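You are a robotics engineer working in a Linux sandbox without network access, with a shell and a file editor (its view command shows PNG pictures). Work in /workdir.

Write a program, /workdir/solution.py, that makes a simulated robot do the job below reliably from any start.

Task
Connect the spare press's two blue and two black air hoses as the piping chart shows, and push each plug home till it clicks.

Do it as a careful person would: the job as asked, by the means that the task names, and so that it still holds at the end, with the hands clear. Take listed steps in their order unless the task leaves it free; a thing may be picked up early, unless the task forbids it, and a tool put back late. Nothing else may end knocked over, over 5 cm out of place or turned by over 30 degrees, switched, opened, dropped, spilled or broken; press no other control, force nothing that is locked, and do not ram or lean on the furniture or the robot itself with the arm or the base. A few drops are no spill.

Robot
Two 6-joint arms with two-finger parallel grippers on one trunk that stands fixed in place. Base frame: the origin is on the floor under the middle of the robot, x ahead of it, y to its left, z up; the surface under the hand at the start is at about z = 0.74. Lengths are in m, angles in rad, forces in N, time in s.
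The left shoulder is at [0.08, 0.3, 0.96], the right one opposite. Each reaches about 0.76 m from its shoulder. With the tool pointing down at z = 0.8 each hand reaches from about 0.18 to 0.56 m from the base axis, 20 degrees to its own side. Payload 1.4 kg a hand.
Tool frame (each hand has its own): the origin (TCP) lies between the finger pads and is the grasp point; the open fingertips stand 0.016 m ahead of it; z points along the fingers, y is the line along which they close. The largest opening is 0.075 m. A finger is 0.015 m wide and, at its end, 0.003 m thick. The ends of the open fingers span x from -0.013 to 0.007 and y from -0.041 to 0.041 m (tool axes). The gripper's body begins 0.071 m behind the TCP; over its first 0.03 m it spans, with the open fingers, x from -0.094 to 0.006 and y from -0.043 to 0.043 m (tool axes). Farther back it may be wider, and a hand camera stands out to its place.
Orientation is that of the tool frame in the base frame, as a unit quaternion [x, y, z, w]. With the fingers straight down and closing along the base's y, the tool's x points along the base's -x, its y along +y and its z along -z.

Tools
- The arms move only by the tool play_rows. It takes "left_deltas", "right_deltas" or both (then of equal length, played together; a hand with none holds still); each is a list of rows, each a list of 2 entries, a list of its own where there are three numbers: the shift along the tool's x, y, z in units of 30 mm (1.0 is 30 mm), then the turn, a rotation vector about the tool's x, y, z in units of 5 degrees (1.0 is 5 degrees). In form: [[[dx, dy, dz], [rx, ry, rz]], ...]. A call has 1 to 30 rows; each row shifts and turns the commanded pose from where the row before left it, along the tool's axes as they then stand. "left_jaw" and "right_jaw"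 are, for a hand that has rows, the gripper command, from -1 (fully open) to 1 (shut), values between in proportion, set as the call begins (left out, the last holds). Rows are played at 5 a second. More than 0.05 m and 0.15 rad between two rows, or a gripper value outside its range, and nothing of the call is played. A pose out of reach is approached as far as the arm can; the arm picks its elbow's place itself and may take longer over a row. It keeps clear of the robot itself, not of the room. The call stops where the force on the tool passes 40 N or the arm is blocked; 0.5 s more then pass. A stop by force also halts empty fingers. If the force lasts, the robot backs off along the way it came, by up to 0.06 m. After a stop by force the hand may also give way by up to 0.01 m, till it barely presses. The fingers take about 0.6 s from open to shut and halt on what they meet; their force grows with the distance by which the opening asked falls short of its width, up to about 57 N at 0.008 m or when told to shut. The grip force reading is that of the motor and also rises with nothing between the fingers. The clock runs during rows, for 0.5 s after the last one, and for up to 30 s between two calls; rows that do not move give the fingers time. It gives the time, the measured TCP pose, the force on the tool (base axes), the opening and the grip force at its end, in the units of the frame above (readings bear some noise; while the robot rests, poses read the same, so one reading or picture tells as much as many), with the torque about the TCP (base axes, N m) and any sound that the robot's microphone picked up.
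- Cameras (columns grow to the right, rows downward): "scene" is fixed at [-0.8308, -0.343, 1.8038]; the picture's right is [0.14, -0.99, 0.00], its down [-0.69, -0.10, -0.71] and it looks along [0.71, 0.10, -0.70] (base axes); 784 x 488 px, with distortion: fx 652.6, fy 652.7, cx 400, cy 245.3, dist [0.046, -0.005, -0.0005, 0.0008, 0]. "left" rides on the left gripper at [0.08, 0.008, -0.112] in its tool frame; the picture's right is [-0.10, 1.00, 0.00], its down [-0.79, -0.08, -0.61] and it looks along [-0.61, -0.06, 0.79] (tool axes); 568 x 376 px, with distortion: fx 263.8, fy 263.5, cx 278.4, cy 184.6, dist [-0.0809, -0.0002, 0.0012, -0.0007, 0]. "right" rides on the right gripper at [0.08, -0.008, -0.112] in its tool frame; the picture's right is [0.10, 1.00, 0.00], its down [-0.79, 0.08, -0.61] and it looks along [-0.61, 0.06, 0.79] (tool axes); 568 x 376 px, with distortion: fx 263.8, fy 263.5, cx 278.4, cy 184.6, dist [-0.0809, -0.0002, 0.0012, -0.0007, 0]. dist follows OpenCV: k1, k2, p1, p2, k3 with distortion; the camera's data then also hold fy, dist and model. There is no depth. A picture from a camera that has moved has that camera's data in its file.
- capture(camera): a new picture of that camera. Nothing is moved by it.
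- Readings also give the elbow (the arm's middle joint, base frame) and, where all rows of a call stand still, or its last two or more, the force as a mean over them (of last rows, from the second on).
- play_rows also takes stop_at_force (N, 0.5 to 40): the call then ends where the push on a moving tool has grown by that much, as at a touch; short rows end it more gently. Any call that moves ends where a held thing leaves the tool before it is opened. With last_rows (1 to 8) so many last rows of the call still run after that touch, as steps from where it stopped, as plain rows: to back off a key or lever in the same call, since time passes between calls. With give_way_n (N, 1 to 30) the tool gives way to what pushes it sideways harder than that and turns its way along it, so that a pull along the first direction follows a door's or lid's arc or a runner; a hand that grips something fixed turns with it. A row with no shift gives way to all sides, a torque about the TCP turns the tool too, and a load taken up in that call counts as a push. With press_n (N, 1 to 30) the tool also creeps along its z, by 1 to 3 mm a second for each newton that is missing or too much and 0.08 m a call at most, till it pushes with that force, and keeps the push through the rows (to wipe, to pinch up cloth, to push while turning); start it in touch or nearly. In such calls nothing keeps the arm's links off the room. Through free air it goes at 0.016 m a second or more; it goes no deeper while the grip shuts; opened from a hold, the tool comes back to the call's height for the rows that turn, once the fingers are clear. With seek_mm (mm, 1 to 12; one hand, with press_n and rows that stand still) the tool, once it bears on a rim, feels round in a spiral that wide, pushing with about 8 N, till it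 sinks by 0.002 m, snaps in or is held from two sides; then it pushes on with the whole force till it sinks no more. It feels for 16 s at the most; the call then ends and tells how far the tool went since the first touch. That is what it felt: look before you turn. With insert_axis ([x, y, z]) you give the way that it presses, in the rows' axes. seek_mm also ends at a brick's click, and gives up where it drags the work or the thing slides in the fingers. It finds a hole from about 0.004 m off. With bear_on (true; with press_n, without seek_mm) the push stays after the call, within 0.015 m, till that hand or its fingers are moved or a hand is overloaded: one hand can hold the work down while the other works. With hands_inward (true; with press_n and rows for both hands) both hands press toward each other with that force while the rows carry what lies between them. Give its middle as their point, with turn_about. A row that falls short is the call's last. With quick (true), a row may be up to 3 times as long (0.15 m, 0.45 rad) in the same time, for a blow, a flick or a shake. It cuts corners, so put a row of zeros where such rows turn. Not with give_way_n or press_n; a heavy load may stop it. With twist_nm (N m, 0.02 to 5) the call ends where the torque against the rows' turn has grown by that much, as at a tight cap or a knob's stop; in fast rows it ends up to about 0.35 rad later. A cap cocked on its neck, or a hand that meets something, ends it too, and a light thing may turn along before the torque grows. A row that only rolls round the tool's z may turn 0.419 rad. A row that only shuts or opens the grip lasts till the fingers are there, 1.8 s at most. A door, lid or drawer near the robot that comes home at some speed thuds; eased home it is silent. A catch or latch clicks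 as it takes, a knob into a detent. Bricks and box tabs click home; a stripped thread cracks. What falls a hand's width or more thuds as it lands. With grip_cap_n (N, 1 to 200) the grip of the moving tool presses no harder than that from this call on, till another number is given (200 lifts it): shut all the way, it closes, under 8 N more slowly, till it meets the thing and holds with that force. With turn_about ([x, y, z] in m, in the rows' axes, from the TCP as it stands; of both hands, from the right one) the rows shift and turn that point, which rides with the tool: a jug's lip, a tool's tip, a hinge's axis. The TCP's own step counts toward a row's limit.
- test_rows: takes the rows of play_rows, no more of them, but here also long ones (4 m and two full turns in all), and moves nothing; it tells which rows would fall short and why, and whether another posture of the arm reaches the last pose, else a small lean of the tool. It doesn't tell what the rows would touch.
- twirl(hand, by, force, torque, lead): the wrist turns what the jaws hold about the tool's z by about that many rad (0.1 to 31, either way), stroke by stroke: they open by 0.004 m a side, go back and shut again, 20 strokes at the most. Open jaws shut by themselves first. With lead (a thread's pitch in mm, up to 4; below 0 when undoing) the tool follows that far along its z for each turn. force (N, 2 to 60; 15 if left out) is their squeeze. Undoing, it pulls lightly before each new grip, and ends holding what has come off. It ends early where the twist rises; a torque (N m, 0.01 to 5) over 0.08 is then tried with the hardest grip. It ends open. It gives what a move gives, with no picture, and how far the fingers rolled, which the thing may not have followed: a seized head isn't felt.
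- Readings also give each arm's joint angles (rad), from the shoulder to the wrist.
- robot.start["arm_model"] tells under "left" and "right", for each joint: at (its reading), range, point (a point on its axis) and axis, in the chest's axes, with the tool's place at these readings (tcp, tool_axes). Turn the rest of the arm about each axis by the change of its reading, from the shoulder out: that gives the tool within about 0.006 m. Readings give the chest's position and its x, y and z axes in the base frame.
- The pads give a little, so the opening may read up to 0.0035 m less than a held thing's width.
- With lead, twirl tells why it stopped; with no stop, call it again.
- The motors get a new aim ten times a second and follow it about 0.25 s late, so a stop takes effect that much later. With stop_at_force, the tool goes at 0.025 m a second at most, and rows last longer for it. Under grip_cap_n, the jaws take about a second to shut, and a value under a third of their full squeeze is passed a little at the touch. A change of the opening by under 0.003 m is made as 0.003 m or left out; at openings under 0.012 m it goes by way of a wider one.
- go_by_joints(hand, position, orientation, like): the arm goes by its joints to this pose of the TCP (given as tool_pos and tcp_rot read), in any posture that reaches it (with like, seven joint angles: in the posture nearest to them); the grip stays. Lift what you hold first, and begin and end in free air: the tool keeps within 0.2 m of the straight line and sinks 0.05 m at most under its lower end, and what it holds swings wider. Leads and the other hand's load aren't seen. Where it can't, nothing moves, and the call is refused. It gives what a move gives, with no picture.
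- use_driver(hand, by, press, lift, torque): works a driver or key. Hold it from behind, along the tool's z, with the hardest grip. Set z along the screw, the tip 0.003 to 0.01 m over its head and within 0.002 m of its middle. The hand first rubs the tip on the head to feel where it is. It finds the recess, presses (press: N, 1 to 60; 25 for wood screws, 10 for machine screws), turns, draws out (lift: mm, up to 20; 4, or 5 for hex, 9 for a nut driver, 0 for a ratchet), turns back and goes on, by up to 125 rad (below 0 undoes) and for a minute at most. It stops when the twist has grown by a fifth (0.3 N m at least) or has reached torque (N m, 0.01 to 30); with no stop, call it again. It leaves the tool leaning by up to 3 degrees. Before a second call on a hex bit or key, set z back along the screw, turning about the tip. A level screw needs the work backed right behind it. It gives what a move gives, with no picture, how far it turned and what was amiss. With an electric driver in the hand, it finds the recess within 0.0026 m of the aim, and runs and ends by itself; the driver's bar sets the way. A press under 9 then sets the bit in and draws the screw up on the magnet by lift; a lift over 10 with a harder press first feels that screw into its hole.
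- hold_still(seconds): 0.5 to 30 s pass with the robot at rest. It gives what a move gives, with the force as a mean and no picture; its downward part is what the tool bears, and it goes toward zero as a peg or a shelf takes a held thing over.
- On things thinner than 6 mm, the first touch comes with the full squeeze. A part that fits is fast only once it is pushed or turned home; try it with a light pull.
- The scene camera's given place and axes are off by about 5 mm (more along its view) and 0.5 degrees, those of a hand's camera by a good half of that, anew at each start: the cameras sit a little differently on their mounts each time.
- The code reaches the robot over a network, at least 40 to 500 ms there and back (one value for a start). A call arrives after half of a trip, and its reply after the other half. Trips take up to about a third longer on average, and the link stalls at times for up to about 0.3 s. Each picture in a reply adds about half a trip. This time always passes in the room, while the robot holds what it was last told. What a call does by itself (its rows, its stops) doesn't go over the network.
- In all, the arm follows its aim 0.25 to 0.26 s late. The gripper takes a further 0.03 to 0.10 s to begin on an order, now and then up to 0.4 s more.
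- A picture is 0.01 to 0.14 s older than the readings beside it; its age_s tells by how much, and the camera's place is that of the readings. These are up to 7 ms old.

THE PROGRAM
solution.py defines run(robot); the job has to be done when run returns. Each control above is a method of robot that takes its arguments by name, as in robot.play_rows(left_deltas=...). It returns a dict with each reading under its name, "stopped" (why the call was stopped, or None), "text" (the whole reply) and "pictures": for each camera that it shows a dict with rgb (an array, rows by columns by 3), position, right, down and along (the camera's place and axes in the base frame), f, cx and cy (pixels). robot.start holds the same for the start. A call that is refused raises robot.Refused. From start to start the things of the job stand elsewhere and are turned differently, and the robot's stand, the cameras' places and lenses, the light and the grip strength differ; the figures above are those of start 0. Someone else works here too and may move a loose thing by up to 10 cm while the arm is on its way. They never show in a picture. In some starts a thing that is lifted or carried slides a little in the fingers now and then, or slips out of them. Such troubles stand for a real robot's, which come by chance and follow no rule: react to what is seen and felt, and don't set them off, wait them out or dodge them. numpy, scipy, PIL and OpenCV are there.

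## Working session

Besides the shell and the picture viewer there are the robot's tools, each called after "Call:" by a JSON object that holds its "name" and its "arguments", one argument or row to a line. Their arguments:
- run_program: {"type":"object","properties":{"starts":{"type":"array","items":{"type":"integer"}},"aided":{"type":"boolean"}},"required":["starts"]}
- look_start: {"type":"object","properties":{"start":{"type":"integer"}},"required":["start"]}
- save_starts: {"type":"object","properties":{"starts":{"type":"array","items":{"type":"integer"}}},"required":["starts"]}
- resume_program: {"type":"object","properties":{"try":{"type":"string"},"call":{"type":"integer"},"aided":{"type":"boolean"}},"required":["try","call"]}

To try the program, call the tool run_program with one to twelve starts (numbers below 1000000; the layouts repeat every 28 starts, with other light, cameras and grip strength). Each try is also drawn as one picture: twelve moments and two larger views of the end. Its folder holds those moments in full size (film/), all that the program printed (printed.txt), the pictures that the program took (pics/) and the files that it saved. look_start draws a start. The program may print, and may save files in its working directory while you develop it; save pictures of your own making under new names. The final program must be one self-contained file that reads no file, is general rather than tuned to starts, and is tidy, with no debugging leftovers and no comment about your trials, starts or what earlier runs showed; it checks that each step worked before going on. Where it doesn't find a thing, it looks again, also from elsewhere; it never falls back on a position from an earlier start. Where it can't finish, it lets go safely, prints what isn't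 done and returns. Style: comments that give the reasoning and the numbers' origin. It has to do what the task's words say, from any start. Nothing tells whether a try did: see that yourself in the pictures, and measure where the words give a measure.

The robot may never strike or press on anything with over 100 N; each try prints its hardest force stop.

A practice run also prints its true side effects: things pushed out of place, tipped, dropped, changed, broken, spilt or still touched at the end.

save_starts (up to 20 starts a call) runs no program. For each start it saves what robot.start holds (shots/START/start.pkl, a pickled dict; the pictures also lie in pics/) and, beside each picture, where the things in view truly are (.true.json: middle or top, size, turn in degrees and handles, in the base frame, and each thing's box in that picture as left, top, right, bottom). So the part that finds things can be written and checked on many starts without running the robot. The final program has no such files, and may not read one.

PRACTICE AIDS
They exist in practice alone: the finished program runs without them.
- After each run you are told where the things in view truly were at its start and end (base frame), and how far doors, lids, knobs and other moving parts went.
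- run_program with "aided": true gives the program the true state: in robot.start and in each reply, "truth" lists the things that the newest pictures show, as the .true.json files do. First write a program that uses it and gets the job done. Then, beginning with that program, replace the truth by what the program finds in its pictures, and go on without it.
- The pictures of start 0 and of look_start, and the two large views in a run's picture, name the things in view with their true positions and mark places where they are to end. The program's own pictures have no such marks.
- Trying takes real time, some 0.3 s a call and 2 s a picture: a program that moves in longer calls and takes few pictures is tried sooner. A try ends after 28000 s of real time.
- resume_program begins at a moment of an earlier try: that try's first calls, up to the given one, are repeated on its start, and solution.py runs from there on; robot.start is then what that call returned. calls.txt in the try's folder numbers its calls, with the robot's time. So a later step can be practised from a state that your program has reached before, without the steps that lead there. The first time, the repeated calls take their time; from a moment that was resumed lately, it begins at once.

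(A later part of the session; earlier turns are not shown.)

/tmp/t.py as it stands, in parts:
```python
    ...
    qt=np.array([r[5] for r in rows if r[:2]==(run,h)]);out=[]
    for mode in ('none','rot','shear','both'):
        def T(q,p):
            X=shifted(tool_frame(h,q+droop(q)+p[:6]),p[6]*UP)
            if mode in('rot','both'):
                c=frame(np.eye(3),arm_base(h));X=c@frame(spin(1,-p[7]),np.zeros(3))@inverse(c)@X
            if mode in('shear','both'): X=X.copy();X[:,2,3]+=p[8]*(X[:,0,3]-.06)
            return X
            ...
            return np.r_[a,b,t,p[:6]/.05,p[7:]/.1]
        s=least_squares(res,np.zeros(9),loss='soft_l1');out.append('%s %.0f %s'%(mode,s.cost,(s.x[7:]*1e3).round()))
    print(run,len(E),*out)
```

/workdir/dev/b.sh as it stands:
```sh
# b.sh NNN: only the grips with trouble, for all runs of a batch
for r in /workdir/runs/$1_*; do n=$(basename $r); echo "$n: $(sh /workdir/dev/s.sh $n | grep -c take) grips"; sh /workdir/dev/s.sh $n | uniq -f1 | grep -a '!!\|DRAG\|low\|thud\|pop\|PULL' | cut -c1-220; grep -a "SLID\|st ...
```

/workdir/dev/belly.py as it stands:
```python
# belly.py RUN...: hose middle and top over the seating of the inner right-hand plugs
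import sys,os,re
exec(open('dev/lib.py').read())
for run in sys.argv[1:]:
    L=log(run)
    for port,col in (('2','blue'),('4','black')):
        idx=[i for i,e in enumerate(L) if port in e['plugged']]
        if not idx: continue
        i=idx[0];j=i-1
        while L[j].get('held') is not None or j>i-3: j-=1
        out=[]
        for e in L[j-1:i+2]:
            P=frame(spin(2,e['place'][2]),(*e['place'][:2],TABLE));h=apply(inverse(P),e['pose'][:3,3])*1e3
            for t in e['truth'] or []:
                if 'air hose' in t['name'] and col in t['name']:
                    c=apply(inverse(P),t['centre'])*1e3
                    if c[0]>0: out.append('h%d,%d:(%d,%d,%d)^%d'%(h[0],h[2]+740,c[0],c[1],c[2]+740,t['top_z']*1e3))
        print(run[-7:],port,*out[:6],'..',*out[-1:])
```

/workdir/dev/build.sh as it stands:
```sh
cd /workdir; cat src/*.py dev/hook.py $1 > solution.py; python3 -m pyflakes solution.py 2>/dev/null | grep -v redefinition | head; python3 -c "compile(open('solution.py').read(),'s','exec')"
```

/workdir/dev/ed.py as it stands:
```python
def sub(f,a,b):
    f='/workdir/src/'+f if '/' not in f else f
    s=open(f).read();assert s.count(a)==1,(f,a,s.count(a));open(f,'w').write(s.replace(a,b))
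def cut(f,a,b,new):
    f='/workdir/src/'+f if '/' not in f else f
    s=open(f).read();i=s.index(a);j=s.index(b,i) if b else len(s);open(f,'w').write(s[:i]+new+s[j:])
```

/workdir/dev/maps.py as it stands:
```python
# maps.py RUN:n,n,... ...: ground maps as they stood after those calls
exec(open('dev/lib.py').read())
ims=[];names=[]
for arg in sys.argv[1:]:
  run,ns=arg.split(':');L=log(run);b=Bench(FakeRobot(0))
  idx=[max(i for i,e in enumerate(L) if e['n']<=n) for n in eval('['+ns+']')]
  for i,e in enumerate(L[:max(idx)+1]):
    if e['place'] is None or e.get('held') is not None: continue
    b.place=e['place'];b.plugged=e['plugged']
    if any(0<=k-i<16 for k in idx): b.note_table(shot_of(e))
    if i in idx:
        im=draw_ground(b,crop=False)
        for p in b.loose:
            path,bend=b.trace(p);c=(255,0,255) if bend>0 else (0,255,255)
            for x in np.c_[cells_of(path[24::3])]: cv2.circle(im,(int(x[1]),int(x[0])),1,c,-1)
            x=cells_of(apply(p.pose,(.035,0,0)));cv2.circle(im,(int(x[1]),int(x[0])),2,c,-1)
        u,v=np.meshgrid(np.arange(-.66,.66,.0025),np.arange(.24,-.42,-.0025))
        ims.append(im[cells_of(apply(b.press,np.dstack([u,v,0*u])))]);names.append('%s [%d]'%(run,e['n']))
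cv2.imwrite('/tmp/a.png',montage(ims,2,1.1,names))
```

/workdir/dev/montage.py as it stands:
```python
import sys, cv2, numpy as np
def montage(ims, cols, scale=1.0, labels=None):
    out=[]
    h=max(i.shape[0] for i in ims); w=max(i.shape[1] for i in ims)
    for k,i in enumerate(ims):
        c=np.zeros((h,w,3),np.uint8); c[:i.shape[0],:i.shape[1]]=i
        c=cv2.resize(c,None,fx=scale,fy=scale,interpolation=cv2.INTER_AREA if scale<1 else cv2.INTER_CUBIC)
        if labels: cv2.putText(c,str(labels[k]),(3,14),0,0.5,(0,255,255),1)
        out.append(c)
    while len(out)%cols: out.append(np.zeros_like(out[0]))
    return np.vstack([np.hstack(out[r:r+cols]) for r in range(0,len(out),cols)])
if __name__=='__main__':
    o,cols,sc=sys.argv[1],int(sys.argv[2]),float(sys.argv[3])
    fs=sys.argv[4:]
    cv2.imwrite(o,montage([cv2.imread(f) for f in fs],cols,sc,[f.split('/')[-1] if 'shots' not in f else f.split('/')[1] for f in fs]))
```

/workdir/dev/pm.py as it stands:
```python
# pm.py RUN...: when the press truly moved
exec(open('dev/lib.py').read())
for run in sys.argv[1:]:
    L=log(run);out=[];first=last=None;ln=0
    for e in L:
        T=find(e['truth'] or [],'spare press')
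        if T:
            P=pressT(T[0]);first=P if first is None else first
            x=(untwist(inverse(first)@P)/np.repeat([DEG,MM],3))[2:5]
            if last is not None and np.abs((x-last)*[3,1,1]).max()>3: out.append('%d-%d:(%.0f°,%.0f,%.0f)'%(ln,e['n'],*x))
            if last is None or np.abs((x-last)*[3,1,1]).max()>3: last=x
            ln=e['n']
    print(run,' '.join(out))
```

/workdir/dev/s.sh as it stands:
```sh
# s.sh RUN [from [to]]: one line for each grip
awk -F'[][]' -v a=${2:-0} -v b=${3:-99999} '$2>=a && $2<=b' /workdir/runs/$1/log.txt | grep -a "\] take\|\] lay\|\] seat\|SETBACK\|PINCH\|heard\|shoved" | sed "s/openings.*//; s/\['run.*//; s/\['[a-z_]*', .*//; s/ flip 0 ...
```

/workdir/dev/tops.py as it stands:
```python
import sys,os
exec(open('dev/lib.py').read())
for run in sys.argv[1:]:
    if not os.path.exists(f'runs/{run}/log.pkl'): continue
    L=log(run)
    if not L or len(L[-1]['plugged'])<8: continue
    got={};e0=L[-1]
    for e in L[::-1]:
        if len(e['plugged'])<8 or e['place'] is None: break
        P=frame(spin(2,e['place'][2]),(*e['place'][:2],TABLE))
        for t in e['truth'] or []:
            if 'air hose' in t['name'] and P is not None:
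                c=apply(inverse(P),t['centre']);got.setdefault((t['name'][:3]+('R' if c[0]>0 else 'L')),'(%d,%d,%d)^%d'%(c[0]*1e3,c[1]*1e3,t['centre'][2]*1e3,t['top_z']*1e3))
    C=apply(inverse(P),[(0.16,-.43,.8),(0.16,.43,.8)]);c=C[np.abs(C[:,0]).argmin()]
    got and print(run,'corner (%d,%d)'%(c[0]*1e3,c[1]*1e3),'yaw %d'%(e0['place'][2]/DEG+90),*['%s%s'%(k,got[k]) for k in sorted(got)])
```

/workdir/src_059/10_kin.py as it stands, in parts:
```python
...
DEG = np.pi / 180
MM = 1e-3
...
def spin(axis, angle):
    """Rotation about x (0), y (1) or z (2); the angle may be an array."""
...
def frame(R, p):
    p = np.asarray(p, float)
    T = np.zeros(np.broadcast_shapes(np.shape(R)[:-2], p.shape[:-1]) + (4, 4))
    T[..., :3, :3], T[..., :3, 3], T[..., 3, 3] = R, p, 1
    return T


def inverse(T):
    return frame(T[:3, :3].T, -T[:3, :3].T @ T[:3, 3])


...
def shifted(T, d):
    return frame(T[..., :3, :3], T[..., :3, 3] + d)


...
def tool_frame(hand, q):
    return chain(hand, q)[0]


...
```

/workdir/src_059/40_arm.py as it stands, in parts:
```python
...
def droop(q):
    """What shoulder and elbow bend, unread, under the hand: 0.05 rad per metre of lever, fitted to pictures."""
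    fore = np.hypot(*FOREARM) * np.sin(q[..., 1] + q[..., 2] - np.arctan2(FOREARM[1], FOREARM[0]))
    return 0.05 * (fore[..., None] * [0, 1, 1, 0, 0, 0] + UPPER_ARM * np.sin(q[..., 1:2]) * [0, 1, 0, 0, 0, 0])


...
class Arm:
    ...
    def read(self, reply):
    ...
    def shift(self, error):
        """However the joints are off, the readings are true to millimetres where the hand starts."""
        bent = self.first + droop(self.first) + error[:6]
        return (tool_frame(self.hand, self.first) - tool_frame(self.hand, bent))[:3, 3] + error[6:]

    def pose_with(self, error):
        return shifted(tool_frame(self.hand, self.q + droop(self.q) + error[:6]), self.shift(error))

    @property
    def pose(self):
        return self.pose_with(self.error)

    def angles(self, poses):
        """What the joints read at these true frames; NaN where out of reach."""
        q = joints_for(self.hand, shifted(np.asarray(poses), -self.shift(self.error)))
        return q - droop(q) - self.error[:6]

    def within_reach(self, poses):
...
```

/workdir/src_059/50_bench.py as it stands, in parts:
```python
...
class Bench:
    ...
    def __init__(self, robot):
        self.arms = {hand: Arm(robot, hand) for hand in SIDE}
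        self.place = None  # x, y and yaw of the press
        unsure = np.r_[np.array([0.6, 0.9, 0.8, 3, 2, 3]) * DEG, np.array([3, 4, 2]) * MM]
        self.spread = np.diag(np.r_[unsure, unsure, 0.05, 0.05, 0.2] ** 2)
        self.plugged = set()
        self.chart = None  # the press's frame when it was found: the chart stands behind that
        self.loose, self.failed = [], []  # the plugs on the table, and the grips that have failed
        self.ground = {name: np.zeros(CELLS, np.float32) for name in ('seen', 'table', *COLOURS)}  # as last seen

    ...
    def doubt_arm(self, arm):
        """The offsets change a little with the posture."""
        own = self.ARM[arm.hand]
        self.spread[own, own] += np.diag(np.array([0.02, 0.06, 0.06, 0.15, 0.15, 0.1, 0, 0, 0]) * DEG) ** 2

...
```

```bash
cd /workdir; sed -i "s/for mode in ('none','rot','shear','both')/for mode in ('rot','both')/; s/c@frame(spin(1,-p\[7\]),np.zeros(3))/c@frame(spin(1,-p[7])@spin(0,p[8]*SIDE[h]*(mode=='both')),np.zeros(3))/; s/if mode in('shear','both')/if 0/; s/(s.x\[7:\]\*1e3).round()/(s.x*1e3).round().astype(int)/" /tmp/t.py; python3 /tmp/t.py; grep -n "21\|slice\|error" src/*.py | grep -v "0\.[0-9]*21"; sed -n 100,163p src/10_kin.py
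```

```text
059_start57 98 rot 174 [246 -11  -6  79 -43  76  -9  27   0] both 170 [  0 -11  -6  78 -42  75  -9  26  -7]
058_start57 141 rot 198 [281 -20 -11  87 -41  95 -12  24   0] both 193 [  0 -20 -11  86 -41  92 -11  22  -7]
059_start11 79 rot 70 [294  -8  -1  23   5  -4  -2  17   0] both 65 [ 0 -9 -1 24  5 -5 -2 16 -6]
059_start56 53 rot 42 [-508  -26  -17   37  -32  -71   -7    9    0] both 30 [  0 -26 -18  35 -32 -62  -7   6  -6]
059_start59 77 rot 60 [-243  -16   -5   -9  -27  -39   -3   14    0] both 55 [  0 -16  -4 -11 -27 -38  -2  13  -4]
059_start74 61 rot 152 [-54 -24   8 -31   7   1  -3  18   0] both 151 [  0 -24   9 -32   6   3  -3  17  -2]
058_start65 58 rot 34 [ 30 -16  -5  28 -33 -14  -4  17   0] both 34 [  0 -16  -5  28 -33 -17  -4  17  -1]
058_start69 93 rot 49 [346 -19  -7  61  10 -38  -5  10   0] both 42 [  0 -19  -6  59  10 -41  -5   9  -5]
058_start61 60 rot 37 [ 55 -18 -16  -4  35  31  -4  10   0] both 36 [  0 -19 -17  -1  35  27  -5  11   2]
src/35_plug.py:52:         ('colour', patch((-21, -25, -29, -33), (0,)), 1.0),
src/35_plug.py:54:PARTS += [('clear', np.vstack([patch((-14, -7, 0, 7), (10 * s,)), patch((-25, -31, 17, 21), (7.5 * s,))]), 1.2) for s in (-1, 1)]
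src/35_plug.py:136:    found, normal, _ = find_edges(shot, pose, edges, slice(None), shot.maps, 7)
src/35_plug.py:160:        offsets, self.faces, self.crowding = np.arange(8, 21), [], 0
src/40_arm.py:34:        self.error = np.zeros(9)  # what each joint is off by, and the tool's place in the first posture
src/40_arm.py:56:    def shift(self, error):
src/40_arm.py:58:        bent = self.first + droop(self.first) + error[:6]
src/40_arm.py:59:        return (tool_frame(self.hand, self.first) - tool_frame(self.hand, bent))[:3, 3] + error[6:]
src/40_arm.py:61:    def pose_with(self, error):
src/40_arm.py:62:        return shifted(tool_frame(self.hand, self.q + droop(self.q) + error[:6]), self.shift(error))
src/40_arm.py:66:        return self.pose_with(self.error)
src/40_arm.py:70:        q = joints_for(self.hand, shifted(np.asarray(poses), -self.shift(self.error)))
src/40_arm.py:71:        return q - droop(q) - self.error[:6]
src/50_bench.py:65:    PRESS, ARM = slice(18, 21), {'left': slice(0, 9), 'right': slice(9, 18)}
src/50_bench.py:85:            camera = arm.pose_with(arm.error + change[self.ARM[arm.hand]]) @ arm.mount
src/50_bench.py:87:        expected = view(np.zeros(21))
src/50_bench.py:88:        return expected, np.array([untwist(inverse(expected) @ view(1e-5 * e)) for e in np.eye(21)]).T / 1e-5
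src/50_bench.py:96:            arm.error = arm.error + change[self.ARM[arm.hand]]
src/50_bench.py:147:            return lowest_tip(arm.pose_with(arm.error + change[self.ARM[arm.hand]]), arm.opening)
src/50_bench.py:148:        now = height(np.zeros(21))
src/50_bench.py:149:        H = np.array([[(height(1e-5 * e) - now) / 1e-5 for e in np.eye(21)]])
src/60_plan.py:160:        around, leg = patch((-35, 0, 35), wide * np.arange(-30, 31, 15)), patch((-70, -115, -160, -205), wide * np.arange(-20, 21, 20))
src/65_hands.py:99:        # tells its distance only roughly, but shows a gross error.
def chain(hand, q):
    """The tool's frame, and each joint's axis and a point on it; q may be an array of postures."""
    q = np.moveaxis(q, -1, 0)
    R, p = spin(2, q[0]), arm_base(hand)
    axes, points = [R[..., 2]], [p]
    for angle, link in ((q[1], (SHOULDER, 0, 0)), (q[2] - np.pi / 2, (0, 0, UPPER_ARM)),
                        (q[3] - np.pi / 2, (FOREARM[0], 0, FOREARM[1]))):
        p = p + R @ link
        R = R @ spin(1, angle)
        axes.append(R[..., 1])
        points.append(p)
    p = p - R[..., 2] * WRIST_DROP
    for axis, angle in ((0, q[4]), (2, q[5])):
        R = R @ spin(axis, angle)
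        axes.append(R[..., axis])
        points.append(p)
    R = R @ FINGERS_DOWN
    return frame(R, p + R @ WRIST_TO_TCP), axes, points


def tool_frame(hand, q):
    return chain(hand, q)[0]


def jacobian(hand, q, point=(0, 0, 0)):
    """How a point of the tool moves with each joint (3 x 6)."""
    T, axes, points = chain(hand, q)
    return np.cross(axes, apply(T, point) - points).T


def joints_for(hand, T):
    """Elbow-up joint angles for one tool frame or an array of them; NaN where out of reach."""
    R = T[..., :3, :3]
    wrist = T[..., :3, 3] - R @ WRIST_TO_TCP - arm_base(hand)
    swing = heading_of(wrist)
    M = spin(2, -swing) @ R @ FINGERS_DOWN
    lean = np.arctan2(M[..., 0, 2], M[..., 2, 2])
    out = np.hypot(wrist[..., 0], wrist[..., 1]) - SHOULDER + WRIST_DROP * np.sin(lean)
    up = wrist[..., 2] + WRIST_DROP * np.cos(lean)
    fore = np.hypot(*FOREARM)
    cosine = (out ** 2 + up ** 2 - UPPER_ARM ** 2 - fore ** 2) / (2 * UPPER_ARM * fore)
    bend = np.arccos(np.where(np.abs(cosine) <= 1, cosine, np.nan))
    shoulder = np.arctan2(out, up) - np.arctan2(fore * np.sin(bend), UPPER_ARM + fore * np.cos(bend))
    elbow = bend + np.arctan2(FOREARM[1], FOREARM[0])
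    return np.stack([swing, shoulder, elbow, lean - shoulder - elbow + np.pi,
                     -np.arcsin(M[..., 1, 2].clip(-1, 1)), np.arctan2(M[..., 1, 0], M[..., 1, 1])], -1)


def joint_room(q):
    """How far the tightest joint is from its end; negative where out of reach."""
    return np.nan_to_num(np.minimum(q - JOINT_LOW, JOINT_HIGH - q), nan=-1.0).min(-1)


def polar(hand, T):
    """A tool frame as bearing and distance from the shoulder, height, heading less bearing, pitch and roll."""
    x, y, _ = T[:3, 3] - arm_base(hand)
    heading, roll, lean = Rotation.from_matrix(T[:3, :3] @ FINGERS_DOWN).as_euler('ZXY')
    return np.array([np.arctan2(y, x), np.hypot(x, y), T[2, 3], wrap(heading - np.arctan2(y, x)), -lean, roll])


def from_polar(hand, x):
    bearing, distance, height, heading, pitch, roll = np.moveaxis(x, -1, 0)
    place = arm_base(hand) * [1, 1, 0] + distance[..., None] * level(bearing) + height[..., None] * UP
    return frame(attitude(bearing + heading, pitch, roll), place)
```

```bash
cd /workdir; cat > /tmp/e.py <<'E'
exec(open('/workdir/dev/ed.py').read())
sub('40_arm.py',"""        self.error = np.zeros(9)  # what each joint is off by, and the tool's place in the first posture
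""","""        # What each joint is off by, the tool's place in the first posture, and how far the arm's foot leans back.
        self.error = np.array([0, -0.015, -0.005, 0, 0, 0, 0, 0, 0, 0.016])  # as pictures show on average
""")
cut('40_arm.py','    def shift(self, error):','    @property\n    def pose(self)','''    def footing(self, error):
        """The frame in which the arm stands: whatever is off, the readings are true to millimetres where the hand starts."""
        R, bent = spin(1, -error[9]), tool_frame(self.hand, self.first + droop(self.first) + error[:6])
        return frame(R, tool_frame(self.hand, self.first)[:3, 3] + error[6:9] - R @ bent[:3, 3])

    def pose_with(self, error):
        return self.footing(error) @ tool_frame(self.hand, self.q + droop(self.q) + error[:6])

''')
sub('40_arm.py','shifted(np.asarray(poses), -self.shift(self.error))','inverse(self.footing(self.error)) @ np.asarray(poses)')
sub('50_bench.py',"PRESS, ARM = slice(18, 21), {'left': slice(0, 9), 'right': slice(9, 18)}","UNKNOWNS, PRESS, ARM = 23, slice(20, 23), {'left': slice(0, 10), 'right': slice(10, 20)}")
sub('50_bench.py',"np.array([3, 4, 2]) * MM]","np.array([3, 4, 2]) * MM, 0.4 * DEG]")
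sub('50_bench.py',"0.1, 0, 0, 0]) * DEG","0.1, 0, 0, 0, 0]) * DEG")
s=open('/workdir/src/50_bench.py').read().replace('np.zeros(21)','np.zeros(self.UNKNOWNS)').replace('np.eye(21)','np.eye(self.UNKNOWNS)');open('/workdir/src/50_bench.py','w').write(s)
E
python3 /tmp/e.py; grep -n "error" dev/lib.py dev/maps.py dev/mkstate.py dev/t3.py
```

```text
dev/lib.py:45:        own=[x for x in E if x['hand']==h];a.first=own[0]['q'];a.mount=own[-1]['mount'];a.error=own[-1]['error'];a.q=own[-1]['q'];a.opening=own[-1]['opening'];a.held=own[-1]['held']
dev/mkstate.py:10:      arms={h:dict(first=first[h]['q'].tolist(),mount=last[h]['mount'].tolist(),error=last[h]['error'].tolist()) for h in SIDE})
dev/t3.py:6:    T=open(f'runs/{best[s][0]}/log.txt',errors='ignore').read();n=int(re.search(r'\[(\d+)\] choose',T).group(1))
```

```bash
cd /workdir; sed -i "s/a.error=own\[-1\]\['error'\]/a.error=np.r_[own[-1]['error'],0][:10]/" dev/lib.py; sed -i "s/error=last\[h\]\['error'\].tolist()/error=np.r_[last[h]['error'],0][:10].tolist()/" dev/mkstate.py; python3 dev/maps.py 059_start63:300,346,386,424,466,506
```

```text
(no output)
```

View /tmp/a.png

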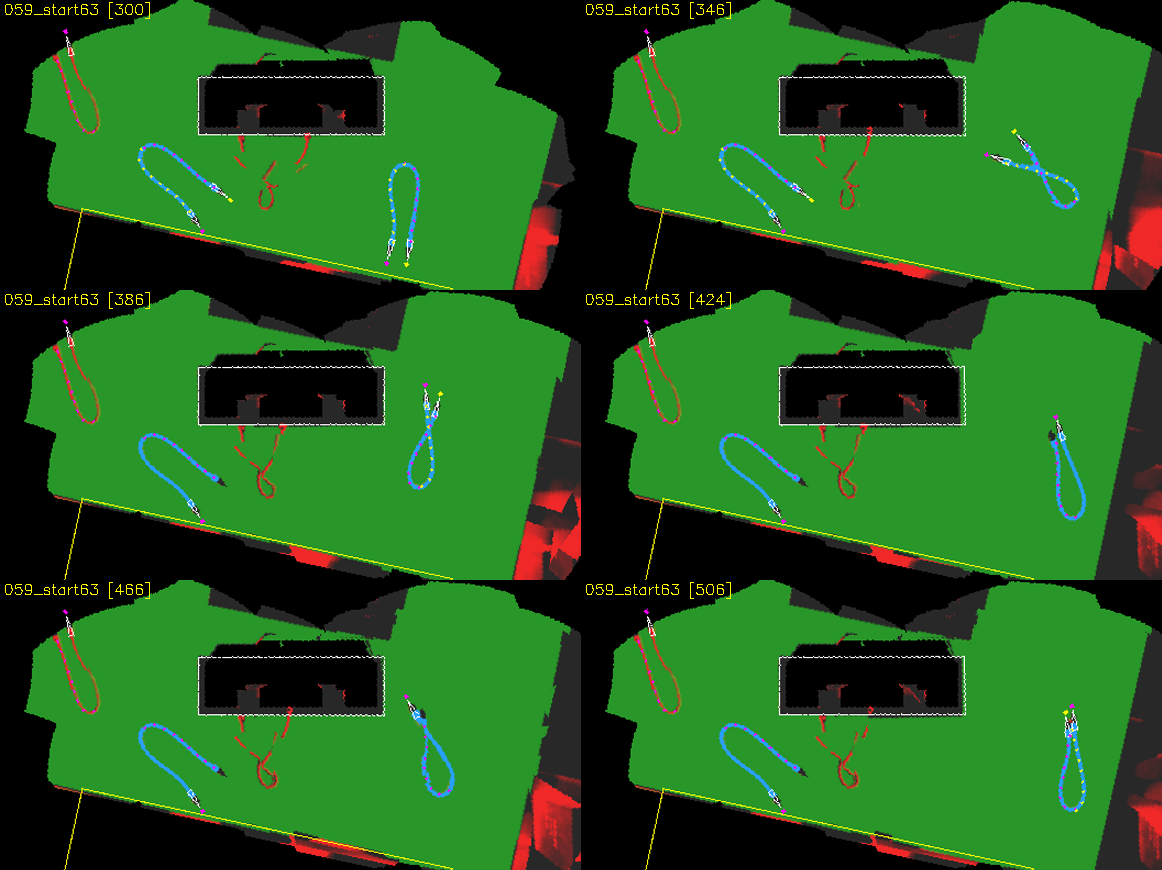

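```bash
cd /workdir; sh dev/build.sh; python3 -c "
import ast;ast.parse(open('solution.py').read())"
```

```text
(no output)
```

Call:
{"name": "run_program", "arguments": {
  "starts": [76,70,72,83,93,77,85,102,88,80],
  "aided": true
}}

```text
start 76: the program ran to its end; ended at 1506 s after 779 calls; force stops 0; side effects: none; picture: runs/061_start76/film.png
truly, at the start (base frame, m): blue air hose middle [-0.049, -0.499, 0.744]; blue hose plug middle [-0.148, -0.442, 0.747], turned -134.0 degrees; blue hose plug middle [-0.122, -0.412, 0.747], turned -141.0 degrees; blue air hose middle [0.088, -0.589, 0.745]; blue hose plug middle [-0.025, -0.569, 0.747], turned -119.0 degrees; blue hose plug middle [-0.011, -0.532, 0.747], turned 11.0 degrees; black air hose middle [0.375, -0.022, 0.744]; black hose plug middle [0.488, -0.028, 0.747], turned 74.0 degrees; black hose plug middle [0.479, -0.068, 0.747], turned 66.0 degrees; black air hose middle [0.357, -0.106, 0.744]; black hose plug middle [0.468, -0.128, 0.747], turned 66.0 degrees; black hose plug middle [0.453, -0.166, 0.747], turned 58.0 degrees; spare press middle [0.272, -0.431, 0.789], turned -123.0 degrees; piping chart middle [0.445, -0.609, 0.873], turned -138.0 degrees
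truly, at the end (base frame, m): blue air hose middle [0.386, -0.125, 0.744]; blue hose plug middle [0.503, -0.152, 0.747], turned 62.0 degrees; blue hose plug middle [0.463, -0.21, 0.747], turned 56.0 degrees; blue air hose middle [-0.002, -0.625, 0.763]; blue hose plug middle [-0.01, -0.474, 0.747], turned -169.0 degrees; blue hose plug middle [0.068, -0.725, 0.747], turned -137.0 degrees; black air hose middle [0.453, 0.076, 0.745]; black hose plug middle [0.552, -0.015, 0.747], turned 32.0 degrees; black hose plug middle [0.411, -0.042, 0.747], turned -11.0 degrees; black air hose middle [0.222, -0.306, 0.779]; black hose plug middle [0.247, -0.423, 0.786], turned 50.0 degrees; black hose plug middle [0.343, -0.3, 0.786], turned 54.0 degrees; spare press middle [0.312, -0.453, 0.787], turned -128.0 degrees; piping chart middle [0.445, -0.609, 0.873], turned -138.0 degrees
Not done: blue plug in port RIGHT A, blue plug in port 2, black plug in port RIGHT B, black plug in port 4, blue plug in port LEFT A, blue plug in port 1
cpu 117 moves 4 shift [-5.  1. 46.]

start 70: the program ran to its end; ended at 1667 s after 775 calls; force stops 0; side effects: none; picture: runs/061_start70/film.png
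truly, at the start (base frame, m): blue air hose middle [-0.002, -0.52, 0.747]; blue hose plug middle [-0.102, -0.465, 0.747], turned -132.0 degrees; blue hose plug middle [-0.075, -0.435, 0.747], turned -140.0 degrees; blue air hose middle [0.037, -0.56, 0.747]; blue hose plug middle [-0.066, -0.509, 0.747], turned -131.0 degrees; blue hose plug middle [-0.038, -0.479, 0.747], turned -138.0 degrees; black air hose middle [0.493, -0.056, 0.744]; black hose plug middle [0.587, -0.12, 0.747], turned 42.0 degrees; black hose plug middle [0.557, -0.15, 0.747], turned 34.0 degrees; black air hose middle [0.386, -0.106, 0.744]; black hose plug middle [0.489, -0.154, 0.747], turned 52.0 degrees; black hose plug middle [0.465, -0.187, 0.747], turned 44.0 degrees; spare press middle [0.275, -0.437, 0.787], turned -129.0 degrees; piping chart middle [0.441, -0.594, 0.873], turned -135.0 degrees
truly, at the end (base frame, m): blue air hose middle [0.132, -0.438, 0.777]; blue hose plug middle [0.141, -0.563, 0.786], turned 47.0 degrees; blue hose plug middle [0.255, -0.405, 0.786], turned 59.0 degrees; blue air hose middle [0.237, -0.268, 0.774]; blue hose plug middle [0.276, -0.377, 0.786], turned 53.0 degrees; blue hose plug middle [0.351, -0.273, 0.786], turned 55.0 degrees; black air hose middle [0.107, -0.435, 0.782]; black hose plug middle [0.164, -0.531, 0.786], turned 51.0 degrees; black hose plug middle [0.216, -0.46, 0.786], turned 55.0 degrees; black air hose middle [0.207, -0.315, 0.772]; black hose plug middle [0.236, -0.431, 0.785], turned 46.0 degrees; black hose plug middle [0.327, -0.306, 0.785], turned 57.0 degrees; spare press middle [0.303, -0.46, 0.787], turned -126.0 degrees; piping chart middle [0.441, -0.594, 0.873], turned -135.0 degrees
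All eight plugs have clicked home.
cpu 80 moves 3 shift [ 2. -1. 37.]

start 72: the program ran to its end; ended at 1543 s after 971 calls; force stops 0; side effects: air hose black1 is still touched; picture: runs/061_start72/film.png
truly, at the start (base frame, m): blue air hose middle [0.072, -0.648, 0.745]; blue hose plug middle [-0.057, -0.62, 0.747], turned -120.0 degrees; blue hose plug middle [0.065, -0.515, 0.747], turned -176.0 degrees; blue air hose middle [-0.05, -0.537, 0.744]; blue hose plug middle [-0.12, -0.447, 0.747], turned -155.0 degrees; blue hose plug middle [-0.084, -0.429, 0.747], turned -161.0 degrees; black air hose middle [0.492, -0.058, 0.744]; black hose plug middle [0.586, -0.121, 0.747], turned 43.0 degrees; black hose plug middle [0.557, -0.15, 0.747], turned 35.0 degrees; black air hose middle [0.328, -0.084, 0.744]; black hose plug middle [0.442, -0.077, 0.747], turned 81.0 degrees; black hose plug middle [0.436, -0.118, 0.747], turned 72.0 degrees; spare press middle [0.279, -0.431, 0.787], turned -140.0 degrees; piping chart middle [0.464, -0.562, 0.873], turned -142.0 degrees
truly, at the end (base frame, m): blue air hose middle [0.273, -0.26, 0.774]; blue hose plug middle [0.293, -0.374, 0.786], turned 42.0 degrees; blue hose plug middle [0.385, -0.285, 0.786], turned 45.0 degrees; blue air hose middle [0.14, -0.413, 0.778]; blue hose plug middle [0.267, -0.398, 0.786], turned -129.0 degrees; blue hose plug middle [0.127, -0.533, 0.786], turned -150.0 degrees; black air hose middle [0.109, -0.456, 0.821]; black hose plug middle [0.155, -0.507, 0.786], turned 45.0 degrees; black hose plug middle [0.219, -0.445, 0.786], turned 47.0 degrees; black air hose middle [0.236, -0.3, 0.769]; black hose plug middle [0.244, -0.42, 0.785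], turned 37.0 degrees; black hose plug middle [0.356, -0.313, 0.785], turned 47.0 degrees; spare press middle [0.305, -0.46, 0.787], turned -136.0 degrees; piping chart middle [0.464, -0.562, 0.873], turned -142.0 degrees
All eight plugs have clicked home.
cpu 100 moves 3 shift [ 4.  0. 37.]

start 83: the program ran to its end; ended at 2167 s after 1355 calls; force stops 0; side effects: none; picture: runs/061_start83/film.png
truly, at the start (base frame, m): blue air hose middle [-0.035, -0.464, 0.745]; blue hose plug middle [-0.149, -0.476, 0.747], turned -96.0 degrees; blue hose plug middle [-0.145, -0.436, 0.747], turned -100.0 degrees; blue air hose middle [0.111, -0.566, 0.745]; blue hose plug middle [0.009, -0.516, 0.747], turned -132.0 degrees; blue hose plug middle [0.049, -0.467, 0.754], turned -154.0 degrees; black air hose middle [0.349, -0.022, 0.747]; black hose plug middle [0.462, -0.046, 0.748], turned 67.0 degrees; black hose plug middle [0.44, -0.084, 0.75], turned 57.0 degrees; black air hose middle [0.439, -0.089, 0.746]; black hose plug middle [0.505, -0.183, 0.747], turned 21.0 degrees; black hose plug middle [0.469, -0.199, 0.747], turned 24.0 degrees; spare press middle [0.32, -0.419, 0.787], turned -143.0 degrees; piping chart middle [0.457, -0.574, 0.873], turned -135.0 degrees
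truly, at the end (base frame, m): blue air hose middle [0.309, -0.247, 0.772]; blue hose plug middle [0.332, -0.364, 0.786], turned -108.0 degrees; blue hose plug middle [0.422, -0.274, 0.786], turned 44.0 degrees; blue air hose middle [0.174, -0.425, 0.781]; blue hose plug middle [0.167, -0.526, 0.785], turned 39.0 degrees; blue hose plug middle [0.305, -0.389, 0.786], turned 51.0 degrees; black air hose middle [0.276, -0.292, 0.767]; black hose plug middle [0.393, -0.303, 0.785], turned -132.0 degrees; black hose plug middle [0.283, -0.411, 0.785], turned -142.0 degrees; black air hose middle [0.156, -0.39, 0.777]; black hose plug middle [0.258, -0.436, 0.786], turned -135.0 degrees; black hose plug middle [0.195, -0.498, 0.786], turned -139.0 degrees; spare press middle [0.344, -0.45, 0.787], turned -135.0 degrees; piping chart middle [0.46, -0.58, 0.873], turned -136.0 degrees
All eight plugs have clicked home.
cpu 143 moves 7 shift [ 7.  4. 38.]

start 93: the program ran to its end; ended at 1732 s after 967 calls; force stops 0; side effects: none; picture: runs/061_start93/film.png
truly, at the start (base frame, m): blue air hose middle [0.397, 0.055, 0.744]; blue hose plug middle [0.314, -0.021, 0.747], turned -60.0 degrees; blue hose plug middle [0.293, 0.013, 0.747], turned -68.0 degrees; blue air hose middle [0.365, 0.192, 0.744]; blue hose plug middle [0.359, 0.079, 0.747], turned -16.0 degrees; blue hose plug middle [0.319, 0.089, 0.747], turned -25.0 degrees; black air hose middle [-0.161, 0.597, 0.744]; black hose plug middle [-0.073, 0.669, 0.747], turned 117.0 degrees; black hose plug middle [-0.054, 0.633, 0.747], turned 109.0 degrees; black air hose middle [-0.062, 0.566, 0.744]; black hose plug middle [0.01, 0.654, 0.747], turned 128.0 degrees; black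 hose plug middle [0.036, 0.622, 0.747], turned 120.0 degrees; spare press middle [0.239, 0.46, 0.787], turned -53.0 degrees; piping chart middle [0.443, 0.583, 0.873], turned -45.0 degrees
truly, at the end (base frame, m): blue air hose middle [0.199, 0.332, 0.777]; blue hose plug middle [0.326, 0.304, 0.786], turned 121.0 degrees; blue hose plug middle [0.21, 0.46, 0.786], turned 131.0 degrees; blue air hose middle [0.074, 0.482, 0.778]; blue hose plug middle [0.189, 0.489, 0.786], turned 125.0 degrees; blue hose plug middle [0.112, 0.591, 0.786], turned 128.0 degrees; black air hose middle [0.194, 0.309, 0.783]; black hose plug middle [0.303, 0.336, 0.786], turned 125.0 degrees; black hose plug middle [0.25, 0.406, 0.786], turned 127.0 degrees; black air hose middle [0.113, 0.443, 0.774]; black hose plug middle [0.229, 0.434, 0.785], turned 120.0 degrees; black hose plug middle [0.136, 0.559, 0.785], turned 129.0 degrees; spare press middle [0.276, 0.49, 0.787], turned -53.0 degrees; piping chart middle [0.443, 0.583, 0.873], turned -45.0 degrees
All eight plugs have clicked home.
cpu 115 moves 5 shift [ 1.  3. 40.]

start 77: the program ran to its end; ended at 1535 s after 906 calls; force stops 0; side effects: none; picture: runs/061_start77/film.png
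truly, at the start (base frame, m): blue air hose middle [0.418, 0.08, 0.744]; blue hose plug middle [0.341, -0.003, 0.747], turned -55.0 degrees; blue hose plug middle [0.317, 0.03, 0.747], turned -63.0 degrees; blue air hose middle [0.41, 0.222, 0.744]; blue hose plug middle [0.36, 0.121, 0.747], turned -39.0 degrees; blue hose plug middle [0.327, 0.145, 0.747], turned -47.0 degrees; black air hose middle [-0.086, 0.635, 0.745]; black hose plug middle [-0.022, 0.729, 0.747], turned 132.0 degrees; black hose plug middle [0.007, 0.7, 0.747], turned 125.0 degrees; black air hose middle [-0.052, 0.568, 0.744]; black hose plug middle [0.023, 0.653, 0.747], turned 125.0 degrees; black hose plug middle [0.048, 0.619, 0.747], turned 117.0 degrees; spare press middle [0.242, 0.469, 0.787], turned -56.0 degrees; piping chart middle [0.449, 0.584, 0.873], turned -44.0 degrees
truly, at the end (base frame, m): blue air hose middle [0.085, 0.473, 0.776]; blue hose plug middle [0.199, 0.49, 0.785], turned 124.0 degrees; blue hose plug middle [0.114, 0.585, 0.785], turned 133.0 degrees; blue air hose middle [0.225, 0.334, 0.778]; blue hose plug middle [0.351, 0.318, 0.786], turned 125.0 degrees; blue hose plug middle [0.222, 0.463, 0.786], turned 137.0 degrees; black air hose middle [0.221, 0.311, 0.773]; black hose plug middle [0.325, 0.347, 0.786], turned 128.0 degrees; black hose plug middle [0.267, 0.413, 0.786], turned 132.0 degrees; black air hose middle [0.126, 0.438, 0.772]; black hose plug middle [0.244, 0.439, 0.785], turned 123.0 degrees; black hose plug middle [0.141, 0.555, 0.785], turned 134.0 degrees; spare press middle [0.286, 0.498, 0.787], turned -48.0 degrees; piping chart middle [0.449, 0.584, 0.873], turned -44.0 degrees
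All eight plugs have clicked home.
cpu 115 moves 6 shift [ 7.  5. 49.]

start 85: the program ran to its end; ended at 1955 s after 1166 calls; force stops 0; side effects: none; picture: runs/061_start85/film.png
truly, at the start (base frame, m): blue air hose middle [0.4, 0.07, 0.744]; blue hose plug middle [0.344, -0.029, 0.747], turned -47.0 degrees; blue hose plug middle [0.314, -0.002, 0.747], turned -51.0 degrees; blue air hose middle [0.464, 0.17, 0.745]; blue hose plug middle [0.391, 0.084, 0.747], turned -53.0 degrees; blue hose plug middle [0.366, 0.116, 0.747], turned -61.0 degrees; black air hose middle [-0.085, 0.634, 0.746]; black hose plug middle [-0.022, 0.729, 0.747], turned 133.0 degrees; black hose plug middle [0.007, 0.7, 0.747], turned 125.0 degrees; black air hose middle [-0.041, 0.572, 0.744]; black hose plug middle [0.051, 0.639, 0.747], turned 112.0 degrees; black hose plug middle [0.068, 0.601, 0.747], turned 105.0 degrees; spare press middle [0.278, 0.456, 0.787], turned -37.0 degrees; piping chart middle [0.438, 0.612, 0.873], turned -48.0 degrees
truly, at the end (base frame, m): blue air hose middle [0.248, 0.312, 0.773]; blue hose plug middle [0.377, 0.303, 0.786], turned 127.0 degrees; blue hose plug middle [0.238, 0.44, 0.786], turned 139.0 degrees; blue air hose middle [0.102, 0.439, 0.776]; blue hose plug middle [0.213, 0.465, 0.786], turned 134.0 degrees; blue hose plug middle [0.121, 0.554, 0.786], turned 137.0 degrees; black air hose middle [0.141, 0.411, 0.772]; black hose plug middle [0.261, 0.417, 0.785], turned 129.0 degrees; black hose plug middle [0.15, 0.526, 0.785], turned 138.0 degrees; black air hose middle [0.248, 0.286, 0.776]; black hose plug middle [0.349, 0.331, 0.786], turned 132.0 degrees; black hose plug middle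 [0.286, 0.393, 0.786], turned 137.0 degrees; spare press middle [0.299, 0.479, 0.787], turned -44.0 degrees; piping chart middle [0.44, 0.616, 0.873], turned -47.0 degrees
the press is not where it was
All eight plugs have clicked home.
cpu 127 moves 6 shift [-4.  1. 40.]

start 102: the program ran to its end; ended at 1497 s after 862 calls; force stops 0; side effects: none; picture: runs/061_start102/film.png
truly, at the start (base frame, m): blue air hose middle [-0.04, -0.552, 0.747]; blue hose plug middle [-0.152, -0.525, 0.747], turned -118.0 degrees; blue hose plug middle [-0.132, -0.489, 0.747], turned -126.0 degrees; blue air hose middle [0.116, -0.523, 0.744]; blue hose plug middle [0.001, -0.525, 0.747], turned -86.0 degrees; blue hose plug middle [0.008, -0.486, 0.747], turned -89.0 degrees; black air hose middle [0.493, -0.056, 0.746]; black hose plug middle [0.588, -0.12, 0.747], turned 43.0 degrees; black hose plug middle [0.559, -0.148, 0.747], turned 35.0 degrees; black air hose middle [0.418, -0.065, 0.744]; black hose plug middle [0.495, -0.149, 0.747], turned 28.0 degrees; black hose plug middle [0.46, -0.17, 0.747], turned 22.0 degrees; spare press middle [0.279, -0.438, 0.789], turned -137.0 degrees; piping chart middle [0.486, -0.559, 0.873], turned -130.0 degrees
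truly, at the end (base frame, m): blue air hose middle [0.132, -0.449, 0.776]; blue hose plug middle [0.14, -0.576, 0.786], turned 48.0 degrees; blue hose plug middle [0.256, -0.419, 0.786], turned 57.0 degrees; blue air hose middle [0.23, -0.32, 0.782]; blue hose plug middle [0.352, -0.288, 0.785], turned 106.0 degrees; blue hose plug middle [0.277, -0.391, 0.786], turned 51.0 degrees; black air hose middle [0.106, -0.449, 0.78]; black hose plug middle [0.164, -0.545, 0.786], turned 52.0 degrees; black hose plug middle [0.216, -0.474, 0.786], turned 55.0 degrees; black air hose middle [0.209, -0.33, 0.768]; black hose plug middle [0.237, -0.445, 0.785], turned 47.0 degrees; black hose plug middle [0.328, -0.32, 0.785], turned 56.0 degrees; spare press middle [0.303, -0.474, 0.787], turned -126.0 degrees; piping chart middle [0.486, -0.559, 0.873], turned -130.0 degrees
All eight plugs have clicked home.
cpu 87 moves 4 shift [11. 10. 41.]

start 88: the program ran to its end; ended at 2035 s after 1288 calls; force stops 0; side effects: none; picture: runs/061_start88/film.png
truly, at the start (base frame, m): blue air hose middle [0.313, -0.255, 0.746]; blue hose plug middle [0.206, -0.295, 0.747], turned -73.0 degrees; blue hose plug middle [0.2, -0.256, 0.747], turned -66.0 degrees; blue air hose middle [0.518, -0.182, 0.749]; blue hose plug middle [0.589, -0.102, 0.747], turned -34.0 degrees; blue hose plug middle [0.613, -0.129, 0.748], turned -53.0 degrees; black air hose middle [0.388, 0.409, 0.744]; black hose plug middle [0.5, 0.43, 0.747], turned 87.0 degrees; black hose plug middle [0.5, 0.388, 0.747], turned 79.0 degrees; black air hose middle [0.367, 0.281, 0.744]; black hose plug middle [0.466, 0.337, 0.747], turned 107.0 degrees; black hose plug middle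 [0.479, 0.298, 0.747], turned 99.0 degrees; spare press middle [0.506, 0.043, 0.787], turned -98.0 degrees
truly, at the end (base frame, m): blue air hose middle [0.339, -0.012, 0.773]; blue hose plug middle [0.412, -0.123, 0.786], turned 65.0 degrees; blue hose plug middle [0.439, 0.069, 0.786], turned 87.0 degrees; blue air hose middle [0.361, 0.182, 0.767]; blue hose plug middle [0.462, 0.231, 0.786], turned -97.0 degrees; blue hose plug middle [0.444, 0.104, 0.786], turned -103.0 degrees; black air hose middle [0.329, -0.048, 0.772]; black hose plug middle [0.43, 0.002, 0.786], turned -96.0 degrees; black hose plug middle [0.417, -0.085, 0.786], turned -101.0 degrees; black air hose middle [0.355, 0.125, 0.769]; black hose plug middle [0.434, 0.037, 0.785], turned 76.0 degrees; black hose plug middle [0.456, 0.191, 0.785], turned 85.0 degrees; spare press middle [0.507, 0.043, 0.787], turned -98.0 degrees
All eight plugs have clicked home.
cpu 145 moves 14 shift [ 1. -3. 11.]

start 80: the program ran to its end; ended at 1877 s after 963 calls; force stops 0; side effects: none; picture: runs/061_start80/film.png
truly, at the start (base frame, m): blue air hose middle [0.358, -0.359, 0.744]; blue hose plug middle [0.246, -0.372, 0.747], turned -97.0 degrees; blue hose plug middle [0.249, -0.33, 0.747], turned -105.0 degrees; blue air hose middle [0.42, -0.225, 0.744]; blue hose plug middle [0.325, -0.287, 0.747], turned -72.0 degrees; blue hose plug middle [0.309, -0.251, 0.747], turned -78.0 degrees; black air hose middle [0.388, 0.409, 0.744]; black hose plug middle [0.5, 0.43, 0.747], turned 87.0 degrees; black hose plug middle [0.5, 0.389, 0.747], turned 80.0 degrees; black air hose middle [0.358, 0.3, 0.744]; black hose plug middle [0.466, 0.334, 0.747], turned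 94.0 degrees; black hose plug middle [0.471, 0.292, 0.747], turned 86.0 degrees; spare press middle [0.506, 0.03, 0.789], turned -79.0 degrees
truly, at the end (base frame, m): blue air hose middle [0.322, 0.11, 0.777]; blue hose plug middle [0.429, 0.066, 0.786], turned 98.0 degrees; blue hose plug middle [0.404, 0.192, 0.785], turned 103.0 degrees; blue air hose middle [0.373, -0.084, 0.772]; blue hose plug middle [0.473, -0.159, 0.786], turned 90.0 degrees; blue hose plug middle [0.435, 0.032, 0.786], turned 100.0 degrees; black air hose middle [0.357, -0.103, 0.789]; black hose plug middle [0.466, -0.121, 0.786], turned 99.0 degrees; black hose plug middle [0.448, -0.035, 0.786], turned 103.0 degrees; black air hose middle [0.336, 0.057, 0.777]; black hose plug middle [0.441, 0.0, 0.785], turned 93.0 degrees; black hose plug middle [0.411, 0.152, 0.785], turned 104.0 degrees
All eight plugs have clicked home.
cpu 111 moves 5 shift [0. 1. 1.]
```

```bash
cd /workdir; sh dev/b.sh 061; python3 dev/tops.py $(ls runs | grep ^061); sh dev/s.sh 061_start76 | uniq -f1; grep duck runs/061_start72/log.txt;  python3 dev/belly.py 061_start72; python3 dev/pm.py 061_start77 061_start76
```

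```text
061_start102: 13 grips
[36] take blue (263,-125,-143) right p18 c0.58 | lay (280,39,-89) PULL 0.19
061_start70: 11 grips
061_start72: 12 grips
[638] take black (328,-122,-58) right p6 c0.31 | seat 4 | !! the arm fell short  | lay (319,-119,-59) low
061_start76: 16 grips
[35] take blue (281,-171,-165) right p24 c0.96 | lay (280,26,-89) PULL 0.19
[89] take blue (243,-178,-164) right p18 c0.21 | lay (278,-59,-90) PULL 0.19
[520] take blue (288,-308,-133) right p6 c0.01 | PINCH 0.17 | !! the fingers hold no hose, or more than one 
[559] take blue (290,-339,35) right flip 1 p24 c0.11 | PINCH 0.132 | !! the hose is not where it was 
[583] take blue (306,-358,-132) right p18 roll -10 c0.27 | PINCH 0.17 | !! the hose is not where it was 
[607] take blue (304,-355,-130) right p12 roll -10 c0.31 | PINCH 0.17 | !! the hose is not where it was 
[676] take blue (316,-136,87) right flip 1 p12 c0.24 | PINCH 0.164 | !! the hose is not where it was 
[700] take blue (333,-173,104) right flip 1 p12 c0.47 | PINCH 0.148 | !! the hose is not where it was 
[724] take blue (315,-176,106) right flip 1 p12 c0.08 | PINCH 0.132 | !! the fingers hold no hose, or more than one 
[759] take blue (328,-151,93) right flip 1 p12 c0.28 | PINCH 0.148 | !! the fingers hold no hose, or more than one 
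061_start77: 14 grips
[838] take blue (-286,-131,33) left p0 c0.08 | seat 1 | snap | !! the press cannot be reached ['<module>', 'run', 'work', 'draw_back', 'shove']  | !! the press cannot be reached ['<module>', 'run', 'work', 'draw_back', '
061_start80: 15 grips
[44] take blue (278,-236,-170) right flip 1 p-10 c0.38 | lay (280,-76,-89) PULL 0.19
[370] take blue (-29,-138,23) left p12 c0.19 | PINCH 0.17 | !! the fingers hold no hose, or more than one 
061_start83: 17 grips
[592] take blue (322,-112,-41) right p6 c0.12 | seat 2 | !! sits badly in the fingers  | lay (359,-80,-45) low
[739] take blue (343,-92,-48) right p12 c0.03 | seat 2 | !! sits badly in the fingers  | lay (359,-79,-45) low
[619]   SLID [ 0.   0.   0.  -1.4  0.1 -1.2]
[779]   SLID [ 0.   0.   0.  -1.4  0.1 -1.4]
061_start85: 16 grips
[320] take black (-395,-209,84) left p12 c1.10 | seat 3 | !! sits badly in the fingers  | lay (-360,-120,59) low
[591] take blue (342,-28,-47) left p12 c0.10 | seat RIGHT A | !! the press is not where it was  | !! does not go into port RIGHT A  | lay (359,-39,-45) low
061_start88: 23 grips
[568] take black (141,-220,-43) right p12 c0.49 | PINCH 0.164 | !! the hose is not where it was 
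061_start93: 14 grips
[234] take black (-262,-134,43) left p6 c0.03 | seat 3 | !! does not go into port 3  | lay (-280,-120,45) low
061_start102 corner (54,-136) yaw -36 blaL(-55,-156,768)^785 blaR(101,-167,780)^786 bluL(-75,-145,782)^787 bluR(86,-147,776)^786
061_start70 corner (68,-132) yaw -37 blaL(-52,-161,772)^785 blaR(103,-168,782)^786 bluL(-108,-165,774)^786 bluR(90,-146,777)^786
061_start72 corner (83,-120) yaw -46 blaL(-60,-163,769)^785 blaR(138,-136,821)^865 bluL(-115,-167,774)^786 bluR(86,-146,778)^787
061_start80 corner (393,-419) yaw 10 blaL(-55,-160,777)^785 blaR(106,-168,789)^798 bluL(-109,-165,777)^785 bluR(90,-149,772)^786
061_start83 corner (126,-135) yaw -46 blaL(-56,-153,767)^784 blaR(97,-163,777)^786 bluL(-111,-163,772)^785 bluR(108,-125,781)^786
061_start85 corner (-59,-148) yaw 47 blaL(-50,-163,772)^785 blaR(112,-184,776)^786 bluL(-98,-168,776)^786 bluR(95,-164,773)^786
061_start88 corner (-340,-401) yaw -6 blaL(-59,-172,769)^785 blaR(115,-179,772)^786 bluL(-116,-173,767)^786 bluR(78,-173,773)^786
061_start93 corner (-28,-122) yaw 37 blaL(-67,-151,774)^785 blaR(87,-169,783)^786 bluL(-122,-158,778)^786 bluR(72,-151,777)^786

[35] take blue (281,-171,-165) right p24 c0.96 | lay (280,26,-89) PULL 0.19
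[89] take blue (243,-178,-164) right p18 c0.21 | lay (278,-59,-90) PULL 0.19
[195] shoved RIGHT A 0.03 F 18.5253
[221] shoved LEFT A 0.03 F 18.8987
[246] shoved LEFT A 0.0157 F 20.9371
[259] take black (-358,-278,58) left p12 c0.15 | PINCH 0.17 | lay (-560,-249,0) 
[299] take black (-311,-66,16) right p12 c0.15 | seat LEFT B | snap
[363] take black (-275,-146,51) right p6 c0.00 | seat 3 | snap
[427] take blue (281,-187,-150) right p12 c0.19 | PINCH 0.17 | lay (-309,-207,29) 
[476] take blue (446,-53,-169) right flip 1 p12 c0.35 | PINCH 0.17 | lay (330,-287,29) 
[520] take blue (288,-308,-133) right p6 c0.01 | PINCH 0.17 | !! the fingers hold no hose, or more than one 
[559] take blue (290,-339,35) right flip 1 p24 c0.11 | PINCH 0.132 | !! the hose is not where it was 
[583] take blue (306,-358,-132) right p18 roll -10 c0.27 | PINCH 0.17 | !! the hose is not where it was 
[607] take blue (304,-355,-130) right p12 roll -10 c0.31 | PINCH 0.17 | !! the hose is not where it was 
[631] take blue (404,-249,-38) right p12 c0.39 | lay (359,-39,-14) 
[676] take blue (316,-136,87) right flip 1 p12 c0.24 | PINCH 0.164 | !! the hose is not where it was 
[700] take blue (333,-173,104) right flip 1 p12 c0.47 | PINCH 0.148 | !! the hose is not where it was 
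[724] take blue (315,-176,106) right flip 1 p12 c0.08 | PINCH 0.132 | !! the fingers hold no hose, or more than one 
[759] take blue (328,-151,93) right flip 1 p12 c0.28 | PINCH 0.148 | !! the fingers hold no hose, or more than one 
[193]   duck (-296,-182,64) z 783 blu[296 -18 745]^747 blu[ 309 -182  744]^747 bla[-413 -160  744]^747 bla[-157 -210  769]^785
[418]   duck (98,-64,0) z 788 blu[-287 -252  744]^747 blu[ 135 -169  774]^787 bla[-411 -164  744]^747 bla[ -58 -164  777]^786
[661]   duck (97,-82,0) z 794 blu[-291 -250  744]^747 blu[  90 -147  778]^787 bla[ 130 -181  779]^795 bla[ -57 -165  771]^785
[763]   duck (97,-65,0) z 782 blu[-291 -250  744]^747 blu[  90 -147  779]^787 bla[ 153 -152  821]^873 bla[ -58 -164  771]^785
[930]   duck (-283,-112,30) z 784 blu[-185 -194  768]^785 blu[  86 -146  778]^787 bla[ 138 -136  821]^865 bla[ -60 -163  770]^785
start72 2 h248,876:(213,-186,758)^786 h251,853:(213,-186,758)^786 h251,890:(215,-184,768)^786 h105,898:(135,-169,774)^787 h-1,941:(98,-136,796)^833 h-7,917:(97,-135,796)^809 .. h-127,1081:(92,-129,791)^798
start72 4 h244,873:(208,-175,809)^868 h244,874:(208,-175,809)^868 h246,913:(208,-179,824)^874 h101,899:(153,-152,821)^873 h55,950:(144,-142,835)^870 h140,1074:(137,-136,823)^870 .. h80,1073:(137,-136,823)^870
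061_start77 34-57:(6°,2,19) 59-86:(2°,-1,32) 88-110:(4°,-0,41) 705-711:(8°,1,53)
061_start76 172-195:(4°,2,16) 197-221:(-1°,-2,31) 223-246:(-5°,-3,46)
```

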